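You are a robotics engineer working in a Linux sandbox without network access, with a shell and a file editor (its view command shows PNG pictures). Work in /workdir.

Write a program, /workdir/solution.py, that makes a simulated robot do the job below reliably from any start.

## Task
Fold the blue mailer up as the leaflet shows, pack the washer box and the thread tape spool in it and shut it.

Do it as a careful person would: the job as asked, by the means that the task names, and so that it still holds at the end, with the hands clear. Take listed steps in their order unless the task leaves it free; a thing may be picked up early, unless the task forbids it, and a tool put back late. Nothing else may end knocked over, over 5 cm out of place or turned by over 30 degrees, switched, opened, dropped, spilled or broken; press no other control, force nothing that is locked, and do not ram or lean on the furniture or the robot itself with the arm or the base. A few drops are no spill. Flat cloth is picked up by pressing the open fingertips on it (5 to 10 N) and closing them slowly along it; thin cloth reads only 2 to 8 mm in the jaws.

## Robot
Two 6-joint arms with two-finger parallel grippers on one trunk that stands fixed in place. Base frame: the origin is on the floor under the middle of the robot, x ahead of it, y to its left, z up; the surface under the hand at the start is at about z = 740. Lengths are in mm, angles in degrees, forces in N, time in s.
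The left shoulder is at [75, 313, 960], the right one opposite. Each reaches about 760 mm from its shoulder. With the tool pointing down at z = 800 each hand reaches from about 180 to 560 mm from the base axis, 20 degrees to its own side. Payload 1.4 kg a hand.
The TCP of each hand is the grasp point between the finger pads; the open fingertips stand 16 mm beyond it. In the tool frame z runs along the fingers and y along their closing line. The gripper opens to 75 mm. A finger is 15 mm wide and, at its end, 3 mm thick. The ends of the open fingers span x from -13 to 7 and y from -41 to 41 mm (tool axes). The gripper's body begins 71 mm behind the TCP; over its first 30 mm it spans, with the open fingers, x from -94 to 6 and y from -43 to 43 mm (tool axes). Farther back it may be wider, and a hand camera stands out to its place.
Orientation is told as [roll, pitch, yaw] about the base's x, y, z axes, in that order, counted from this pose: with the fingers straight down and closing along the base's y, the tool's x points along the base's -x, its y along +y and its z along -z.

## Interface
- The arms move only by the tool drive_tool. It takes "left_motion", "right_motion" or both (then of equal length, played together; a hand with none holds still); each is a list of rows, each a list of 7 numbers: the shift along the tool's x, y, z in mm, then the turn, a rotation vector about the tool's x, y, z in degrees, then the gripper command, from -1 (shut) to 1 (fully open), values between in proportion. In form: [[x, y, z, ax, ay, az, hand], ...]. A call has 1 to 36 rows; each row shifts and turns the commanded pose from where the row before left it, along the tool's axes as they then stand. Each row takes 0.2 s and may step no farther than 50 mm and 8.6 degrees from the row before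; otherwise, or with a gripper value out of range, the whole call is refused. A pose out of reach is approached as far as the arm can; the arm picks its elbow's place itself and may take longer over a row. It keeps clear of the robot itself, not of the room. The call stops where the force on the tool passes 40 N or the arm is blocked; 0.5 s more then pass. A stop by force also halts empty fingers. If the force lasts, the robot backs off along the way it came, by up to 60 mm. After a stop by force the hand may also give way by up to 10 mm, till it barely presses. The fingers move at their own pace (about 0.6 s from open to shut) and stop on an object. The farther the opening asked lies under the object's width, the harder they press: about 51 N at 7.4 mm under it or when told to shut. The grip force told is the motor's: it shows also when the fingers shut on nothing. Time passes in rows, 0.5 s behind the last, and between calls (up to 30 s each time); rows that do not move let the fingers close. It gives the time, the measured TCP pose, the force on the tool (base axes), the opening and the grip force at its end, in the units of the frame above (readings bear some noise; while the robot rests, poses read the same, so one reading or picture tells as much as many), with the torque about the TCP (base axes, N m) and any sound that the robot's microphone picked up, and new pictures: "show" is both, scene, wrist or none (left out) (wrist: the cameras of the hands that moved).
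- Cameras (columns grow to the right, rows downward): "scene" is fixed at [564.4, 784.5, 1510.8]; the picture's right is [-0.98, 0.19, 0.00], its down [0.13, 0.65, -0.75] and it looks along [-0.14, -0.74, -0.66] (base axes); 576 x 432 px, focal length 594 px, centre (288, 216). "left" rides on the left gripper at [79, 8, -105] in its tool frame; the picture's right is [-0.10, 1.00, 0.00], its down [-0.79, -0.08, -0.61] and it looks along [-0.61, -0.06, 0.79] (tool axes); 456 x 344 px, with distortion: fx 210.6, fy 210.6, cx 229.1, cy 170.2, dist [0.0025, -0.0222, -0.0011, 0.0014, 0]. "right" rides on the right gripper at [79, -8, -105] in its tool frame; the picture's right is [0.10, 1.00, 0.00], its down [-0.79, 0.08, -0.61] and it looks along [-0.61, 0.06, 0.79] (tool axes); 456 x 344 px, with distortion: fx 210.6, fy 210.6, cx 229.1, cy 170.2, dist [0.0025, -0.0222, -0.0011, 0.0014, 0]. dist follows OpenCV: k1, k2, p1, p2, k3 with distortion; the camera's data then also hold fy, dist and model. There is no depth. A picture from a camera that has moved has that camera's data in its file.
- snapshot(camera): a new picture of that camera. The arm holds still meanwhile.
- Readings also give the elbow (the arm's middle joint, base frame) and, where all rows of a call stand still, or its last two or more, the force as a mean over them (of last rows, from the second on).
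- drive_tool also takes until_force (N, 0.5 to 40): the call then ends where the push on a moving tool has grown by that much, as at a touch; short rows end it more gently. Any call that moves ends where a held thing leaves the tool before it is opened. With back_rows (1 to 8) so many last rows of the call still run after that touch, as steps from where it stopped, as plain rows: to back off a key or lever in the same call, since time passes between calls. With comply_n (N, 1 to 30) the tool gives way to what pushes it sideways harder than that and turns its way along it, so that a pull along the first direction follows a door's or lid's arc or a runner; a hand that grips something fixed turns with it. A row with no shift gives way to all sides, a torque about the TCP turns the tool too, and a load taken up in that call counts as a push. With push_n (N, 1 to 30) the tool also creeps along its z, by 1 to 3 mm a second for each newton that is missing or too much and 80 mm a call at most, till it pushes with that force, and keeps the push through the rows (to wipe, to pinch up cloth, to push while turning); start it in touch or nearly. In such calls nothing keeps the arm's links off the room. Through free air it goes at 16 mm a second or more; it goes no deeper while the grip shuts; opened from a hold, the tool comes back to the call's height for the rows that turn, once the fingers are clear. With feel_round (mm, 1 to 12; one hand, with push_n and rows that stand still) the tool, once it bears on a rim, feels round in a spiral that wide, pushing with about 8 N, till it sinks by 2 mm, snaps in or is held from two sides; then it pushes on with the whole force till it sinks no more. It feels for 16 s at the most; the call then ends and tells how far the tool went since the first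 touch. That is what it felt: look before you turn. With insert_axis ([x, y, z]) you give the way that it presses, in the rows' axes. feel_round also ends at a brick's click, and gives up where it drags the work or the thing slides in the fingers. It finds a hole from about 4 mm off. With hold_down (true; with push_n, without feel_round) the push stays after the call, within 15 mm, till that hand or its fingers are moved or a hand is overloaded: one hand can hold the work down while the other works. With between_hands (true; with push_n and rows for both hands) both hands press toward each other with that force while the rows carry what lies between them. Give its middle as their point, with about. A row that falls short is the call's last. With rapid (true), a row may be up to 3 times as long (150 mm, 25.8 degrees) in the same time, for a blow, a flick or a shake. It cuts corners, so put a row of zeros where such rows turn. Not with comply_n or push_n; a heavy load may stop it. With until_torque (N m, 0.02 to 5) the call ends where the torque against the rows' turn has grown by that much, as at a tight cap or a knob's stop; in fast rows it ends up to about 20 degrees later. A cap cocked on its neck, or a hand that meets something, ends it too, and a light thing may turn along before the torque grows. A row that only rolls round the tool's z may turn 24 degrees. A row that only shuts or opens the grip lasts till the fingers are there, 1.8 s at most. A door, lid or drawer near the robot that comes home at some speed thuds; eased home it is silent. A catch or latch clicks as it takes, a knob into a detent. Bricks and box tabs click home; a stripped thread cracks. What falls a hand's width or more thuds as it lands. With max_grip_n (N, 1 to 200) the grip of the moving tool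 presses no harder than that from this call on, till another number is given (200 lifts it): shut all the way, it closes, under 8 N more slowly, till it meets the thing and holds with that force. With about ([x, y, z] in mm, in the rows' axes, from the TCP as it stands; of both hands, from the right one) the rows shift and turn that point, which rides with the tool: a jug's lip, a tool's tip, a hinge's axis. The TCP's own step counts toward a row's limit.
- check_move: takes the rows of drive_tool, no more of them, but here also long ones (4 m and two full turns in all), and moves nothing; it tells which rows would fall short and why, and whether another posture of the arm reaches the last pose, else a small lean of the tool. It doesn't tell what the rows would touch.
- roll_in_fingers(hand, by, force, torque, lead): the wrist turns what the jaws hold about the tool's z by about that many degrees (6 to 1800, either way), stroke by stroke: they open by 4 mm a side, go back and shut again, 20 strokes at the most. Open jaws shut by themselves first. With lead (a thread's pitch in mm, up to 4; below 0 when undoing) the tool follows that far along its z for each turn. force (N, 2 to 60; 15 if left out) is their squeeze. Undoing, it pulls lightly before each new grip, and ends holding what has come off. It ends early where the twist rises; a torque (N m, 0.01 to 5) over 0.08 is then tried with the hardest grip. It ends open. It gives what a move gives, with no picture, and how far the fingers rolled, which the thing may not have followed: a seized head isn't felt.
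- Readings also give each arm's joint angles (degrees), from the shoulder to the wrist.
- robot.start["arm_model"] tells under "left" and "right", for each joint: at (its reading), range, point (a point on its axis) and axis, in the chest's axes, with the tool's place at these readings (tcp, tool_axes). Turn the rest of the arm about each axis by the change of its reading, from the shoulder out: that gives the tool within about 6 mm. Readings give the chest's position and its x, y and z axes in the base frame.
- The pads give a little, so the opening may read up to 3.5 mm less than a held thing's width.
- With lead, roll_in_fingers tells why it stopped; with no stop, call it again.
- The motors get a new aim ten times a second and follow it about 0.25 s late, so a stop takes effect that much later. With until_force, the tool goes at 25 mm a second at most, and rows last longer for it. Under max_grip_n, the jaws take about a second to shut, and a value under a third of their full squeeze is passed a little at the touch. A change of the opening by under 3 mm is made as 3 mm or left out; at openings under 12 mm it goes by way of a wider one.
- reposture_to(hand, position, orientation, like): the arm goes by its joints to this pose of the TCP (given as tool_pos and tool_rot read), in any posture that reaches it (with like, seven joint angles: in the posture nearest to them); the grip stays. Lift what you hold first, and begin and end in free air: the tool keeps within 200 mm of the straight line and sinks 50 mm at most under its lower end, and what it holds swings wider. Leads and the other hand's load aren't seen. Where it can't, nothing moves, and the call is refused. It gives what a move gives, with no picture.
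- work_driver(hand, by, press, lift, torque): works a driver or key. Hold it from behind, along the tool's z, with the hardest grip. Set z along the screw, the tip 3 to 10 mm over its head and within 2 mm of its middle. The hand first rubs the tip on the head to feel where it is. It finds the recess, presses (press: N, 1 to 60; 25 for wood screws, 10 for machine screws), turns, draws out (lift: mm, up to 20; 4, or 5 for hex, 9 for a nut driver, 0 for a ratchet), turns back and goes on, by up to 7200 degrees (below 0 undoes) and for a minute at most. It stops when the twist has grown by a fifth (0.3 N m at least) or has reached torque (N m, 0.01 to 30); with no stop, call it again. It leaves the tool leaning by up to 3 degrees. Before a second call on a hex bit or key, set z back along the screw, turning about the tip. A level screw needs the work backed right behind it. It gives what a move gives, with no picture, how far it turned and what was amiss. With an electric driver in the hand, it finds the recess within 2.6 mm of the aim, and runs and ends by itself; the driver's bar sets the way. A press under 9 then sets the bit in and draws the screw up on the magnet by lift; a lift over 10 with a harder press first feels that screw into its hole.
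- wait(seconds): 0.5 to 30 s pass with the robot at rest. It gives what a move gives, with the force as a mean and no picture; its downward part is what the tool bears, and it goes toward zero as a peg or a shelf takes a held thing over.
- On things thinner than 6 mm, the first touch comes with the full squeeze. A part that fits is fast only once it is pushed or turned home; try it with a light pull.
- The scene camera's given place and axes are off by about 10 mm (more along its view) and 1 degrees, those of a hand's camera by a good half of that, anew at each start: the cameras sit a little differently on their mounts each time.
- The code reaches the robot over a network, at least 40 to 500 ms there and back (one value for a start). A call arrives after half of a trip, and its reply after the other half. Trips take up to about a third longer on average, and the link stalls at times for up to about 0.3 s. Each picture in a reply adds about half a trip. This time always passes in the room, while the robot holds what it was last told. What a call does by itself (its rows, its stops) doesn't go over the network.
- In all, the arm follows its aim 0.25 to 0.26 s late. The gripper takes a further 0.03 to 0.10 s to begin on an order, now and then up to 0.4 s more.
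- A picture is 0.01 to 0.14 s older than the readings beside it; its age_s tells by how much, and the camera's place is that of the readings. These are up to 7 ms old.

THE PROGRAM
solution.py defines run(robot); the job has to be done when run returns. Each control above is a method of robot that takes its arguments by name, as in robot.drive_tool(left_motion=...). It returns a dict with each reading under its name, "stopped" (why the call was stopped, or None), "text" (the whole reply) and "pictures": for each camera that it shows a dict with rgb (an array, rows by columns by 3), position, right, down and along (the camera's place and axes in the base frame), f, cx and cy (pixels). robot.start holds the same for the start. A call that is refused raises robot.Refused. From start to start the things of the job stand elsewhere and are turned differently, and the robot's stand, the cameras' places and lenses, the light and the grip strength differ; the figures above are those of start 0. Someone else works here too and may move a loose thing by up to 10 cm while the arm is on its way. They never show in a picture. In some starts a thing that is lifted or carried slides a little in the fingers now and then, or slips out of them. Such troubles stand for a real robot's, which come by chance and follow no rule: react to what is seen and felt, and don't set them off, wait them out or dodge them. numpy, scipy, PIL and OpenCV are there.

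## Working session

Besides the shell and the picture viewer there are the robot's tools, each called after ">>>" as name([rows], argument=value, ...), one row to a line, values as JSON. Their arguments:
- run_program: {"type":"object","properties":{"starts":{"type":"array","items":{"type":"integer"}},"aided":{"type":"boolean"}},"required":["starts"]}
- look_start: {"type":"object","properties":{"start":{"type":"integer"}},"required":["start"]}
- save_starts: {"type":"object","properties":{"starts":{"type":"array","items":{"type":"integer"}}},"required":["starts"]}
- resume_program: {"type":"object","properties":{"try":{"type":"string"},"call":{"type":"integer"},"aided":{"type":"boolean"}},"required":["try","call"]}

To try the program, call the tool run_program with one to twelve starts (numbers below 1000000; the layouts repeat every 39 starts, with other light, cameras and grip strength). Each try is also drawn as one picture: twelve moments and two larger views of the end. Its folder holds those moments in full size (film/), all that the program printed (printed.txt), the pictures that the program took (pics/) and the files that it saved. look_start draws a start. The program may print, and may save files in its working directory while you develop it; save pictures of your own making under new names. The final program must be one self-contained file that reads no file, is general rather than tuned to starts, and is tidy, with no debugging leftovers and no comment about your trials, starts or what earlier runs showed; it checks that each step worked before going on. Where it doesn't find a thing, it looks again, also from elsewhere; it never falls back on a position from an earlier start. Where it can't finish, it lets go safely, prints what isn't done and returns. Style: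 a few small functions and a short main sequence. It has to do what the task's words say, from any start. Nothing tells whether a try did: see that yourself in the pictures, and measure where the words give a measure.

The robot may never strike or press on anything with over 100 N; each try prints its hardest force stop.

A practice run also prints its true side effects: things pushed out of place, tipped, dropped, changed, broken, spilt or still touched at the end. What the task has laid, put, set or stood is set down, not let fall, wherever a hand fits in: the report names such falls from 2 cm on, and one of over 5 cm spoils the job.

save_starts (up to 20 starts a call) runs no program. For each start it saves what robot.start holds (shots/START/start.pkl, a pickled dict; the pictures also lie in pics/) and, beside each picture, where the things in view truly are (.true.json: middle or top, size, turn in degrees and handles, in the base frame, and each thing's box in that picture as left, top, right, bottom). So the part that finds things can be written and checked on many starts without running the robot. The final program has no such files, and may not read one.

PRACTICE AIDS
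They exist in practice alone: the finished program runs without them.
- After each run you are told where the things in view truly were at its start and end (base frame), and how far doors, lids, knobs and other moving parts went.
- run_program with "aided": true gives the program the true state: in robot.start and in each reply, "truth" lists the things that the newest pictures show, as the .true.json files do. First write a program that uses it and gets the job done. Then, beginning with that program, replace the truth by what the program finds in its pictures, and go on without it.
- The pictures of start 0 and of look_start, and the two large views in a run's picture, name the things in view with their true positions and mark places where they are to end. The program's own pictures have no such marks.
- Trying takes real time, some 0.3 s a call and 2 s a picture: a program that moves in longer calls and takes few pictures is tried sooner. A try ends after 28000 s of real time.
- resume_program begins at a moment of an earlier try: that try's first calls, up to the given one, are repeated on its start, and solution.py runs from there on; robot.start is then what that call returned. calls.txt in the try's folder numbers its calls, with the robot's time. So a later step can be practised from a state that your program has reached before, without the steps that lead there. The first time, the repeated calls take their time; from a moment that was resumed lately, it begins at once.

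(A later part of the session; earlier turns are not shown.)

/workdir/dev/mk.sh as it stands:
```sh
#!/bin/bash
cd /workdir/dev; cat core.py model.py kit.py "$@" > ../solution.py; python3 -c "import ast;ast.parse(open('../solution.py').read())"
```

>>> run_program(starts=[43,36,57,8,29,13], aided=true)

```text
start 43: the program ran to its end; ended at 703 s after 254 calls; force stops 0; side effects: none; picture: runs/062_start43/film.png
truly, at the start (base frame, mm): blue mailer middle [519.0, -269.0, 741.0], turned 121.0 degrees; washer box middle [595.0, 117.0, 749.0], turned 22.0 degrees; blue mailer inside top [515.0, -271.0, 743.0], turned 121.0 degrees; thread tape spool middle [679.0, -20.0, 748.0], turned 55.0 degrees; blue mailer right lid wing middle [327.0, -271.0, 741.0], turned to 0.0 degrees (shut 90.0, open 0.0); blue mailer right back ear middle [393.0, -218.0, 741.0], turned to 0.0 degrees (shut 90.0, open 0.0); blue mailer lid middle [378.0, -354.0, 741.0], turned to -0.0 degrees (shut 90.0, open 0.0); blue mailer tuck flap middle [312.0, -395.0, 741.0], turned to -0.0 degrees (shut 90.0, open 0.0); blue mailer back wall middle [448.0, -312.0, 741.0], turned to -0.0 degrees (shut 90.0, open 0.0); blue mailer right outer wall middle [458.0, -168.0, 741.0], turned to -0.0 degrees (shut 90.0, open 0.0); blue mailer right wall top middle [441.0, -141.0, 741.0], turned to 0.0 degrees (shut 90.0, open 0.0); blue mailer right inner wall middle [424.0, -114.0, 741.0], turned to 0.0 degrees (shut 90.0, open 0.0); blue mailer left lid wing middle [429.0, -439.0, 741.0], turned to 0.0 degrees (shut 90.0, open 0.0); blue mailer left back ear middle [505.0, -404.0, 741.0], turned to 0.0 degrees (shut 90.0, open 0.0); blue mailer right front ear middle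 [532.0, -134.0, 741.0], turned to -0.0 degrees (shut 90.0, open 0.0); blue mailer front wall middle [589.0, -226.0, 741.0], turned to 0.0 degrees (shut 90.0, open 0.0)
truly, at the end (base frame, mm): blue mailer right wall top middle [376.0, -177.0, 800.0], turned to 82.9 degrees (shut 90.0, open 0.0); blue mailer left wall top middle [403.0, -8.0, 800.0], turned to 79.8 degrees (shut 90.0, open 0.0); blue mailer right outer wall middle [376.0, -180.0, 771.0], turned to 89.6 degrees (shut 90.0, open 0.0); blue mailer right inner wall middle [377.0, -173.0, 772.0], turned to 96.3 degrees (shut 90.0, open 0.0); blue mailer left outer wall middle [403.0, -5.0, 771.0], turned to 89.6 degrees (shut 90.0, open 0.0); blue mailer left inner wall middle [402.0, -12.0, 772.0], turned to 99.4 degrees (shut 90.0, open 0.0); blue mailer lid middle [390.0, -93.0, 797.0], turned to 91.5 degrees (shut 90.0, open 0.0); blue mailer front wall middle [336.0, -84.0, 770.0], turned to 89.4 degrees (shut 90.0, open 0.0); blue mailer back wall middle [442.0, -101.0, 771.0], turned to 91.1 degrees (shut 90.0, open 0.0)
truly, parts that move: blue mailer right lid wing turns from 90 (shut) to 0 (open) degrees: 0 at the start, -1.6 to 161.3 on the way, 92.4 at the end; blue mailer right back ear turns from 90 (shut) to 0 (open) degrees: 0 at the start, -3.7 to 150.9 on the way, 89.5 at the end; blue mailer lid turns from 90 (shut) to 0 (open) degrees: -0 at the start, -1 to 91.5 on the way, 91.5 at the end; blue mailer tuck flap turns from 90 (shut) to 0 (open) degrees: -0 at the start, -0 to 124.5 on the way, 88.1 at the end; blue mailer back wall turns from 90 (shut) to 0 (open) degrees: -0 at the start, -0.1 to 137.6 on the way, 91.1 at the end; blue mailer right outer wall turns from 90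 (shut) to 0 (open) degrees: -0 at the start, -0.8 to 90.4 on the way, 89.6 at the end; blue mailer right wall top turns from 90 (shut) to 0 (open) degrees: 0 at the start, -0.3 to 98.8 on the way, 82.9 at the end; blue mailer right inner wall turns from 90 (shut) to 0 (open) degrees: 0 at the start, 0 to 102.6 on the way, 96.3 at the end
TROUBLE fold_ear an ear doesn't stay in

start 36: the program ran to its end; ended at 627 s after 241 calls; force stops 0; side effects: none; picture: runs/062_start36/film.png
truly, at the start (base frame, mm): blue mailer middle [421.0, -81.0, 741.0], turned -70.0 degrees; washer box middle [493.0, 200.0, 749.0], turned 89.0 degrees; blue mailer inside top [425.0, -80.0, 743.0], turned -70.0 degrees; thread tape spool middle [637.0, 143.0, 748.0], turned 47.0 degrees; blue mailer left inner wall middle [359.0, 90.0, 741.0], turned to 0.0 degrees (shut 90.0, open 0.0); blue mailer left wall top middle [370.0, 60.0, 741.0], turned to 0.0 degrees (shut 90.0, open 0.0); blue mailer front wall middle [344.0, -109.0, 741.0], turned to 0.0 degrees (shut 90.0, open 0.0); blue mailer left outer wall middle [381.0, 30.0, 741.0], turned to -0.0 degrees (shut 90.0, open 0.0); blue mailer right front ear middle [382.0, -211.0, 741.0], turned to -0.0 degrees (shut 90.0, open 0.0); blue mailer left back ear middle [461.0, 49.0, 741.0], turned to 0.0 degrees (shut 90.0, open 0.0); blue mailer left front ear middle [308.0, -7.0, 741.0], turned to -0.0 degrees (shut 90.0, open 0.0); blue mailer right outer wall middle [461.0, -191.0, 741.0], turned to -0.0 degrees (shut 90.0, open 0.0); blue mailer left lid wing middle [543.0, 68.0, 741.0], turned to 0.0 degrees (shut 90.0, open 0.0); blue mailer right wall top middle [472.0, -222.0, 741.0], turned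 to 0.0 degrees (shut 90.0, open 0.0); blue mailer back wall middle [499.0, -52.0, 741.0], turned to -0.0 degrees (shut 90.0, open 0.0); blue mailer right inner wall middle [483.0, -252.0, 741.0], turned to 0.0 degrees (shut 90.0, open 0.0)
truly, at the end (base frame, mm): blue mailer right wall top middle [390.0, -85.0, 800.0], turned to 83.9 degrees (shut 90.0, open 0.0); blue mailer left wall top middle [391.0, 86.0, 800.0], turned to 81.3 degrees (shut 90.0, open 0.0); blue mailer right outer wall middle [390.0, -88.0, 771.0], turned to 89.5 degrees (shut 90.0, open 0.0); blue mailer right inner wall middle [390.0, -81.0, 772.0], turned to 95.3 degrees (shut 90.0, open 0.0); blue mailer left outer wall middle [391.0, 89.0, 771.0], turned to 89.6 degrees (shut 90.0, open 0.0); blue mailer left inner wall middle [391.0, 82.0, 772.0], turned to 97.9 degrees (shut 90.0, open 0.0); blue mailer lid middle [391.0, 0.0, 797.0], turned to 91.3 degrees (shut 90.0, open 0.0); blue mailer front wall middle [336.0, 1.0, 770.0], turned to 89.2 degrees (shut 90.0, open 0.0); leaflet middle [706.0, -337.0, 873.0], turned -125.0 degrees
truly, parts that move: blue mailer left inner wall turns from 90 (shut) to 0 (open) degrees: 0 at the start, 0 to 110.5 on the way, 97.9 at the end; blue mailer left wall top turns from 90 (shut) to 0 (open) degrees: 0 at the start, -0.2 to 87 on the way, 81.3 at the end; blue mailer front wall turns from 90 (shut) to 0 (open) degrees: 0 at the start, 0 to 138.3 on the way, 89.2 at the end; blue mailer left outer wall turns from 90 (shut) to 0 (open) degrees: -0 at the start, -0 to 90.4 on the way, 89.6 at the end; blue mailer right front ear turns from 90 (shut) to 0 (open) degrees: -0 at the start, -4.9 to 157.7 on the way, 89.5 at the end; blue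 mailer left back ear turns from 90 (shut) to 0 (open) degrees: 0 at the start, -1.2 to 153.6 on the way, 89.5 at the end; blue mailer left front ear turns from 90 (shut) to 0 (open) degrees: -0 at the start, -4.9 to 151.9 on the way, 89.5 at the end; blue mailer right outer wall turns from 90 (shut) to 0 (open) degrees: -0 at the start, -0 to 90.2 on the way, 89.5 at the end

start 57: the program ran to its end; ended at 642 s after 220 calls; force stops 0; side effects: none; picture: runs/062_start57/film.png
truly, at the start (base frame, mm): blue mailer middle [421.0, -96.0, 741.0], turned -135.0 degrees; washer box middle [581.0, 189.0, 749.0], turned 152.0 degrees; blue mailer inside top [424.0, -99.0, 743.0], turned -135.0 degrees; thread tape spool middle [665.0, 78.0, 748.0], turned 45.0 degrees; blue mailer right front ear middle [287.0, -115.0, 741.0], turned to -0.0 degrees (shut 90.0, open 0.0); blue mailer right outer wall middle [338.0, -179.0, 741.0], turned to -0.0 degrees (shut 90.0, open 0.0); blue mailer right wall top middle [315.0, -202.0, 741.0], turned to 0.0 degrees (shut 90.0, open 0.0); blue mailer right inner wall middle [293.0, -224.0, 741.0], turned to 0.0 degrees (shut 90.0, open 0.0); blue mailer front wall middle [363.0, -37.0, 741.0], turned to 0.0 degrees (shut 90.0, open 0.0); blue mailer right back ear middle [402.0, -230.0, 741.0], turned to 0.0 degrees (shut 90.0, open 0.0); blue mailer back wall middle [480.0, -155.0, 741.0], turned to -0.0 degrees (shut 90.0, open 0.0); blue mailer left front ear middle [440.0, 39.0, 741.0], turned to -0.0 degrees (shut 90.0, open 0.0); blue mailer right lid wing middle [468.0, -282.0, 741.0], turned to 0.0 degrees (shut 90.0, open 0.0); blue mailer left outer wall middle [504.0, -13.0, 741.0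], turned to -0.0 degrees (shut 90.0, open 0.0); blue mailer lid middle [537.0, -212.0, 741.0], turned to -0.0 degrees (shut 90.0, open 0.0); blue mailer left back ear middle [556.0, -77.0, 741.0], turned to 0.0 degrees (shut 90.0, open 0.0)
truly, at the end (base frame, mm): blue mailer right wall top middle [371.0, -110.0, 800.0], turned to 83.5 degrees (shut 90.0, open 0.0); blue mailer left wall top middle [379.0, 60.0, 800.0], turned to 81.8 degrees (shut 90.0, open 0.0); blue mailer right outer wall middle [371.0, -113.0, 771.0], turned to 89.6 degrees (shut 90.0, open 0.0); blue mailer right inner wall middle [371.0, -106.0, 772.0], turned to 95.7 degrees (shut 90.0, open 0.0); blue mailer left outer wall middle [380.0, 64.0, 771.0], turned to 89.6 degrees (shut 90.0, open 0.0); blue mailer left inner wall middle [379.0, 56.0, 772.0], turned to 97.4 degrees (shut 90.0, open 0.0); blue mailer lid middle [376.0, -25.0, 797.0], turned to 91.5 degrees (shut 90.0, open 0.0); blue mailer front wall middle [321.0, -22.0, 770.0], turned to 89.4 degrees (shut 90.0, open 0.0); blue mailer back wall middle [429.0, -27.0, 771.0], turned to 91.1 degrees (shut 90.0, open 0.0); leaflet middle [731.0, -406.0, 873.0], turned -135.0 degrees
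truly, parts that move: blue mailer right front ear turns from 90 (shut) to 0 (open) degrees: -0 at the start, -4.3 to 162 on the way, 89.5 at the end; blue mailer right outer wall turns from 90 (shut) to 0 (open) degrees: -0 at the start, -0 to 90.4 on the way, 89.6 at the end; blue mailer right wall top turns from 90 (shut) to 0 (open) degrees: 0 at the start, -0.2 to 98.6 on the way, 83.5 at the end; blue mailer right inner wall turns from 90 (shut) to 0 (open) degrees: 0 at the start, 0 to 103.7 on the way, 95.7 at the end; blue mailer front wall turns from 90 (shut) to 0 (open) degrees: 0 at the start, 0 to 137.9 on the way, 89.4 at the end; blue mailer right back ear turns from 90 (shut) to 0 (open) degrees: 0 at the start, -4 to 151.1 on the way, 89.5 at the end; blue mailer back wall turns from 90 (shut) to 0 (open) degrees: -0 at the start, -0 to 137.4 on the way, 91.1 at the end; blue mailer left front ear turns from 90 (shut) to 0 (open) degrees: -0 at the start, -4.3 to 151.3 on the way, 89.5 at the end

start 8: the program ran to its end; ended at 685 s after 225 calls; force stops 0; side effects: none; picture: runs/062_start8/film.png
truly, at the start (base frame, mm): blue mailer middle [454.0, -163.0, 741.0], turned 119.0 degrees; washer box middle [559.0, 99.0, 749.0], turned -47.0 degrees; blue mailer inside top [451.0, -165.0, 743.0], turned 119.0 degrees; thread tape spool middle [618.0, -4.0, 748.0], turned 59.0 degrees; blue mailer lid middle [311.0, -243.0, 741.0], turned to -0.0 degrees (shut 90.0, open 0.0); blue mailer back wall middle [382.0, -203.0, 741.0], turned to -0.0 degrees (shut 90.0, open 0.0); blue mailer tuck flap middle [244.0, -282.0, 741.0], turned to -0.0 degrees (shut 90.0, open 0.0); blue mailer right lid wing middle [262.0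, -158.0, 741.0], turned to 0.0 degrees (shut 90.0, open 0.0); blue mailer left lid wing middle [359.0, -329.0, 741.0], turned to 0.0 degrees (shut 90.0, open 0.0); blue mailer right back ear middle [330.0, -108.0, 741.0], turned to 0.0 degrees (shut 90.0, open 0.0); blue mailer left back ear middle [437.0, -297.0, 741.0], turned to 0.0 degrees (shut 90.0, open 0.0); blue mailer right outer wall middle [397.0, -60.0, 741.0], turned to -0.0 degrees (shut 90.0, open 0.0); blue mailer left outer wall middle [512.0, -265.0, 741.0], turned to -0.0 degrees (shut 90.0, open 0.0); blue mailer right wall top middle [381.0, -32.0, 741.0], turned to 0.0 degrees (shut 90.0, open 0.0); blue mailer left wall top middle [528.0, -293.0, 741.0], turned to 0.0 degrees (shut 90.0, open 0.0); blue mailer right inner wall middle [365.0, -4.0, 741.0], turned to 0.0 degrees (shut 90.0, open 0.0)
truly, at the end (base frame, mm): blue mailer middle [407.0, -7.0, 741.0], turned -90.0 degrees; blue mailer inside top [411.0, -7.0, 743.0], turned -90.0 degrees; thread tape spool middle [707.0, 174.0, 748.0], turned 68.0 degrees; blue mailer left lid wing middle [462.0, 91.0, 853.0], turned to -0.7 degrees (shut 90.0, open 0.0); blue mailer right lid wing middle [462.0, -105.0, 853.0], turned to -1.3 degrees (shut 90.0, open 0.0); blue mailer left wall top middle [407.0, 78.0, 800.0], turned to 80.3 degrees (shut 90.0, open 0.0); blue mailer right wall top middle [406.0, -92.0, 800.0], turned to 88.6 degrees (shut 90.0, open 0.0); blue mailer right outer wall middle [406.0, -95.0, 771.0], turned to 89.5 degrees (shut 90.0, open 0.0); blue mailer left outer wall middle [407.0, 82.0, 771.0], turned to 89.6 degrees (shut 90.0, open 0.0); blue mailer left inner wall middle [407.0, 75.0, 772.0], turned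 to 98.9 degrees (shut 90.0, open 0.0); blue mailer right inner wall middle [406.0, -88.0, 771.0], turned to 90.7 degrees (shut 90.0, open 0.0); blue mailer tuck flap middle [464.0, -7.0, 930.0], turned to -0.9 degrees (shut 90.0, open 0.0); blue mailer lid middle [462.0, -7.0, 852.0], turned to -0.9 degrees (shut 90.0, open 0.0); blue mailer front wall middle [352.0, -7.0, 770.0], turned to 89.0 degrees (shut 90.0, open 0.0); blue mailer back wall middle [461.0, -7.0, 771.0], turned to 89.8 degrees (shut 90.0, open 0.0)
truly, parts that move: blue mailer lid turns from 90 (shut) to 0 (open) degrees: -0 at the start, -1.3 to 3.8 on the way, -0.9 at the end; blue mailer back wall turns from 90 (shut) to 0 (open) degrees: -0 at the start, -0 to 137.5 on the way, 89.8 at the end; blue mailer tuck flap turns from 90 (shut) to 0 (open) degrees: -0 at the start, -1 to 0.3 on the way, -0.9 at the end; blue mailer right lid wing turns from 90 (shut) to 0 (open) degrees: 0 at the start, -1.5 to 0.3 on the way, -1.3 at the end; blue mailer left lid wing turns from 90 (shut) to 0 (open) degrees: 0 at the start, -0.8 to 0.4 on the way, -0.7 at the end; blue mailer right back ear turns from 90 (shut) to 0 (open) degrees: 0 at the start, -4.9 to 152.4 on the way, 89.5 at the end; blue mailer left back ear turns from 90 (shut) to 0 (open) degrees: 0 at the start, -1.2 to 150 on the way, 89.5 at the end; blue mailer right outer wall turns from 90 (shut) to 0 (open) degrees: -0 at the start, -0.2 to 90.4 on the way, 89.5 at the end
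TROUBLE fold_side the tabs haven't clicked home
TROUBLE fold_side the tabs haven't clicked home
TROUBLE fold_side the tabs haven't clicked home
TROUBLE fold_side the tabs haven't clicked home
FAILED sideR the tabs haven't clicked home

start 29: the program ran to its end; ended at 674 s after 266 calls; force stops 2, the hardest at 40 N; side effects: none; picture: runs/062_start29/film.png
truly, at the start (base frame, mm): blue mailer middle [482.0, -197.0, 741.0], turned -167.0 degrees; washer box middle [586.0, 65.0, 749.0], turned 23.0 degrees; blue mailer inside top [483.0, -201.0, 743.0], turned -167.0 degrees; thread tape spool middle [645.0, -26.0, 748.0], turned 52.0 degrees; blue mailer right wall top middle [336.0, -231.0, 741.0], turned to 0.0 degrees (shut 90.0, open 0.0); blue mailer right inner wall middle [305.0, -239.0, 741.0], turned to 0.0 degrees (shut 90.0, open 0.0); blue mailer right outer wall middle [368.0, -224.0, 741.0], turned to -0.0 degrees (shut 90.0, open 0.0); blue mailer right front ear middle [357.0, -142.0, 741.0], turned to -0.0 degrees (shut 90.0, open 0.0); blue mailer right back ear middle [395.0, -301.0, 741.0], turned to 0.0 degrees (shut 90.0, open 0.0); blue mailer front wall middle [463.0, -116.0, 741.0], turned to 0.0 degrees (shut 90.0, open 0.0); blue mailer right lid wing middle [425.0, -380.0, 741.0], turned to 0.0 degrees (shut 90.0, open 0.0); blue mailer back wall middle [501.0, -278.0, 741.0], turned to -0.0 degrees (shut 90.0, open 0.0); blue mailer lid middle [520.0, -357.0, 741.0], turned to -0.0 degrees (shut 90.0, open 0.0); blue mailer left outer wall middle [596.0, -169.0, 741.0], turned to -0.0 degrees (shut 90.0, open 0.0); blue mailer left front ear middle [569.0, -92.0, 741.0], turned to -0.0 degrees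 (shut 90.0, open 0.0); blue mailer left back ear middle [607.0, -251.0, 741.0], turned to 0.0 degrees (shut 90.0, open 0.0)
truly, at the end (base frame, mm): blue mailer right wall top middle [382.0, -159.0, 800.0], turned to 83.3 degrees (shut 90.0, open 0.0); blue mailer left wall top middle [407.0, 9.0, 800.0], turned to 81.9 degrees (shut 90.0, open 0.0); blue mailer right outer wall middle [382.0, -163.0, 771.0], turned to 89.6 degrees (shut 90.0, open 0.0); blue mailer right inner wall middle [383.0, -156.0, 772.0], turned to 95.9 degrees (shut 90.0, open 0.0); blue mailer left outer wall middle [408.0, 12.0, 771.0], turned to 89.6 degrees (shut 90.0, open 0.0); blue mailer left inner wall middle [407.0, 5.0, 772.0], turned to 97.3 degrees (shut 90.0, open 0.0); blue mailer lid middle [395.0, -75.0, 797.0], turned to 91.3 degrees (shut 90.0, open 0.0); blue mailer front wall middle [341.0, -67.0, 770.0], turned to 89.2 degrees (shut 90.0, open 0.0)
truly, parts that move: blue mailer right wall top turns from 90 (shut) to 0 (open) degrees: 0 at the start, -0.2 to 99.3 on the way, 83.3 at the end; blue mailer right inner wall turns from 90 (shut) to 0 (open) degrees: 0 at the start, 0 to 101.6 on the way, 95.9 at the end; blue mailer right outer wall turns from 90 (shut) to 0 (open) degrees: -0 at the start, -0.9 to 90.4 on the way, 89.6 at the end; blue mailer right front ear turns from 90 (shut) to 0 (open) degrees: -0 at the start, -3 to 158.2 on the way, 89.5 at the end; blue mailer right back ear turns from 90 (shut) to 0 (open) degrees: 0 at the start, -3.7 to 154.3 on the way, 89.5 at the end; blue mailer front wall turns from 90 (shut) to 0 (open) degrees: 0 at the start, 0 to 137 on the way, 89.2 at the end; blue mailer right lid wing turns from 90 (shut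) to 0 (open) degrees: 0 at the start, -1.3 to 163.7 on the way, 96 at the end; blue mailer back wall turns from 90 (shut) to 0 (open) degrees: -0 at the start, -0 to 137.8 on the way, 91.3 at the end
TROUBLE clear_way the thread tape spool has slipped out
TROUBLE slide_to_edge stopped in row 28 (left hand): the force on the tool passed its limit at 40 N (the readings are from after the stop); the commanded pose is now the measured one
TROUBLE fold_ear stopped in row 20 (left hand): the force on the tool passed its limit at 40 N (the readings are from after the stop); the commanded pose is now the measured one

start 13: the program ran to its end; ended at 670 s after 263 calls; force stops 1, the hardest at 40 N; side effects: none; picture: runs/062_start13/film.png
truly, at the start (base frame, mm): blue mailer middle [313.0, -136.0, 741.0], turned -72.0 degrees; washer box middle [462.0, 164.0, 749.0], turned -13.0 degrees; blue mailer inside top [317.0, -135.0, 743.0], turned -72.0 degrees; thread tape spool middle [561.0, 83.0, 748.0], turned 40.0 degrees; blue mailer back wall middle [392.0, -110.0, 741.0], turned to -0.0 degrees (shut 90.0, open 0.0); blue mailer right back ear middle [425.0, -214.0, 741.0], turned to 0.0 degrees (shut 90.0, open 0.0); blue mailer right outer wall middle [350.0, -248.0, 741.0], turned to -0.0 degrees (shut 90.0, open 0.0); blue mailer right wall top middle [360.0, -279.0, 741.0], turned to 0.0 degrees (shut 90.0, open 0.0); blue mailer front wall middle [235.0, -162.0, 741.0], turned to 0.0 degrees (shut 90.0, open 0.0); blue mailer lid middle [469.0, -84.0, 741.0], turned to -0.0 degrees (shut 90.0, open 0.0); blue mailer right front ear middle [270.0, -265.0, 741.0], turned to -0.0 degrees (shut 90.0, open 0.0); blue mailer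 right lid wing middle [501.0, -177.0, 741.0], turned to 0.0 degrees (shut 90.0, open 0.0); blue mailer right inner wall middle [371.0, -309.0, 741.0], turned to 0.0 degrees (shut 90.0, open 0.0); blue mailer left back ear middle [356.0, -8.0, 741.0], turned to 0.0 degrees (shut 90.0, open 0.0); blue mailer left outer wall middle [276.0, -25.0, 741.0], turned to -0.0 degrees (shut 90.0, open 0.0); blue mailer left lid wing middle [439.0, 9.0, 741.0], turned to 0.0 degrees (shut 90.0, open 0.0)
truly, at the end (base frame, mm): blue mailer right wall top middle [397.0, -87.0, 800.0], turned to 81.8 degrees (shut 90.0, open 0.0); blue mailer left wall top middle [405.0, 83.0, 800.0], turned to 80.8 degrees (shut 90.0, open 0.0); blue mailer right outer wall middle [397.0, -90.0, 771.0], turned to 89.6 degrees (shut 90.0, open 0.0); blue mailer left outer wall middle [405.0, 86.0, 771.0], turned to 89.6 degrees (shut 90.0, open 0.0); blue mailer right inner wall middle [397.0, -83.0, 772.0], turned to 97.5 degrees (shut 90.0, open 0.0); blue mailer left inner wall middle [405.0, 79.0, 772.0], turned to 98.4 degrees (shut 90.0, open 0.0); blue mailer left lid wing middle [405.0, 73.0, 776.0], turned to 95.1 degrees (shut 90.0, open 0.0); blue mailer lid middle [401.0, -2.0, 797.0], turned to 91.3 degrees (shut 90.0, open 0.0); blue mailer front wall middle [347.0, 0.0, 770.0], turned to 89.2 degrees (shut 90.0, open 0.0); blue mailer back wall middle [454.0, -4.0, 771.0], turned to 91.2 degrees (shut 90.0, open 0.0); leaflet middle [620.0, -370.0, 873.0], turned -151.0 degrees; yellow dish towel middle [727.0, -8.0, 768.0], its own corners [[767.0, -127.0, 747.0], [735.0, -27.0, 741.0], [706.0, 82.0, 741.0], [792.0, 14.0, 741.0]], 17% lying open
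truly, parts that move: blue mailer back wall turns from 90 (shut) to 0 (open) degrees: -0 at the start, -0 to 137.4 on the way, 91.2 at the end; blue mailer right back ear turns from 90 (shut) to 0 (open) degrees: 0 at the start, -3.7 to 150.6 on the way, 89.5 at the end; blue mailer right outer wall turns from 90 (shut) to 0 (open) degrees: -0 at the start, -0 to 90.4 on the way, 89.6 at the end; blue mailer right wall top turns from 90 (shut) to 0 (open) degrees: 0 at the start, -0.1 to 99 on the way, 81.8 at the end; blue mailer front wall turns from 90 (shut) to 0 (open) degrees: 0 at the start, 0 to 138 on the way, 89.2 at the end; blue mailer lid turns from 90 (shut) to 0 (open) degrees: -0 at the start, -2.4 to 91.3 on the way, 91.3 at the end; blue mailer right front ear turns from 90 (shut) to 0 (open) degrees: -0 at the start, -4.4 to 159.6 on the way, 89.5 at the end; blue mailer right lid wing turns from 90 (shut) to 0 (open) degrees: 0 at the start, -1.2 to 161.7 on the way, 94.9 at the end
TROUBLE clear_way stopped in row 7 (left hand): the force on the tool passed its limit at 40 N (the readings are from after the stop); the commanded pose is now the measured one
TROUBLE fold_side the tabs haven't clicked home
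```

```bash
cd /workdir; ls; ls runs | tail -15; cat src/lg.sh; cat src/lt.sh; cat src/mk.sh; wc -l src/*.py
```

```text
dev
pics
runs
shots
solution.py
src
start0
tmp
057_start18
057_start29
057_start36
057_start4
057_start8
058_start18
059_start18
060_start18
061_start18
062_start13
062_start29
062_start36
062_start43
062_start57
062_start8
#!/bin/bash
# lg.sh run start from [to]
sed -n "/== $3/,/== ${4:-zzz}/p" /workdir/runs/$(printf %03d $((10#$1)))_start$2/log.txt | grep -v '^        edge' | sed -E 's/ +/ /g; s/\[ /[/g; s/\.0\b//g; s/\. / /g; s/\.\]/]/g' | cut -c1-${W:-170}
#!/bin/bash
# like lg.sh, for the lid steps: hides the side creases
W=230 /workdir/src/lg.sh "$@" | sed -E 's/ [RL](o|t|i|fe|be)=[-0-9?]*//g; s/([0-9]\.[0-9])[0-9]+/\1/g'
#!/bin/bash
# mk.sh [experiment.py]: builds solution.py (with the dev harness if an experiment is given)
cd /workdir/src
cat core.py model.py vision.py cell.py steps.py ${1:+dev.py} $1 > ../solution.py
python3 -c "exec(open('../solution.py').read())"
   125 src/cell.py
   235 src/core.py
   120 src/dev.py
    60 src/dry.py
     7 src/lk.py
    77 src/model.py
   736 src/steps.py
    12 src/t1.py
     7 src/t10.py
     3 src/t11.py
     8 src/t12.py
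    25 src/t13.py
    15 src/t14.py
    17 src/t15.py
     8 src/t2.py
    47 src/t3.py
    13 src/t4.py
     9 src/t5.py
    14 src/t6.py
    13 src/t7.py
     8 src/t8.py
    13 src/t9.py
    27 src/tv.py
   329 src/vision.py
     4 src/x1.py
    31 src/x2.py
  1963 total
```

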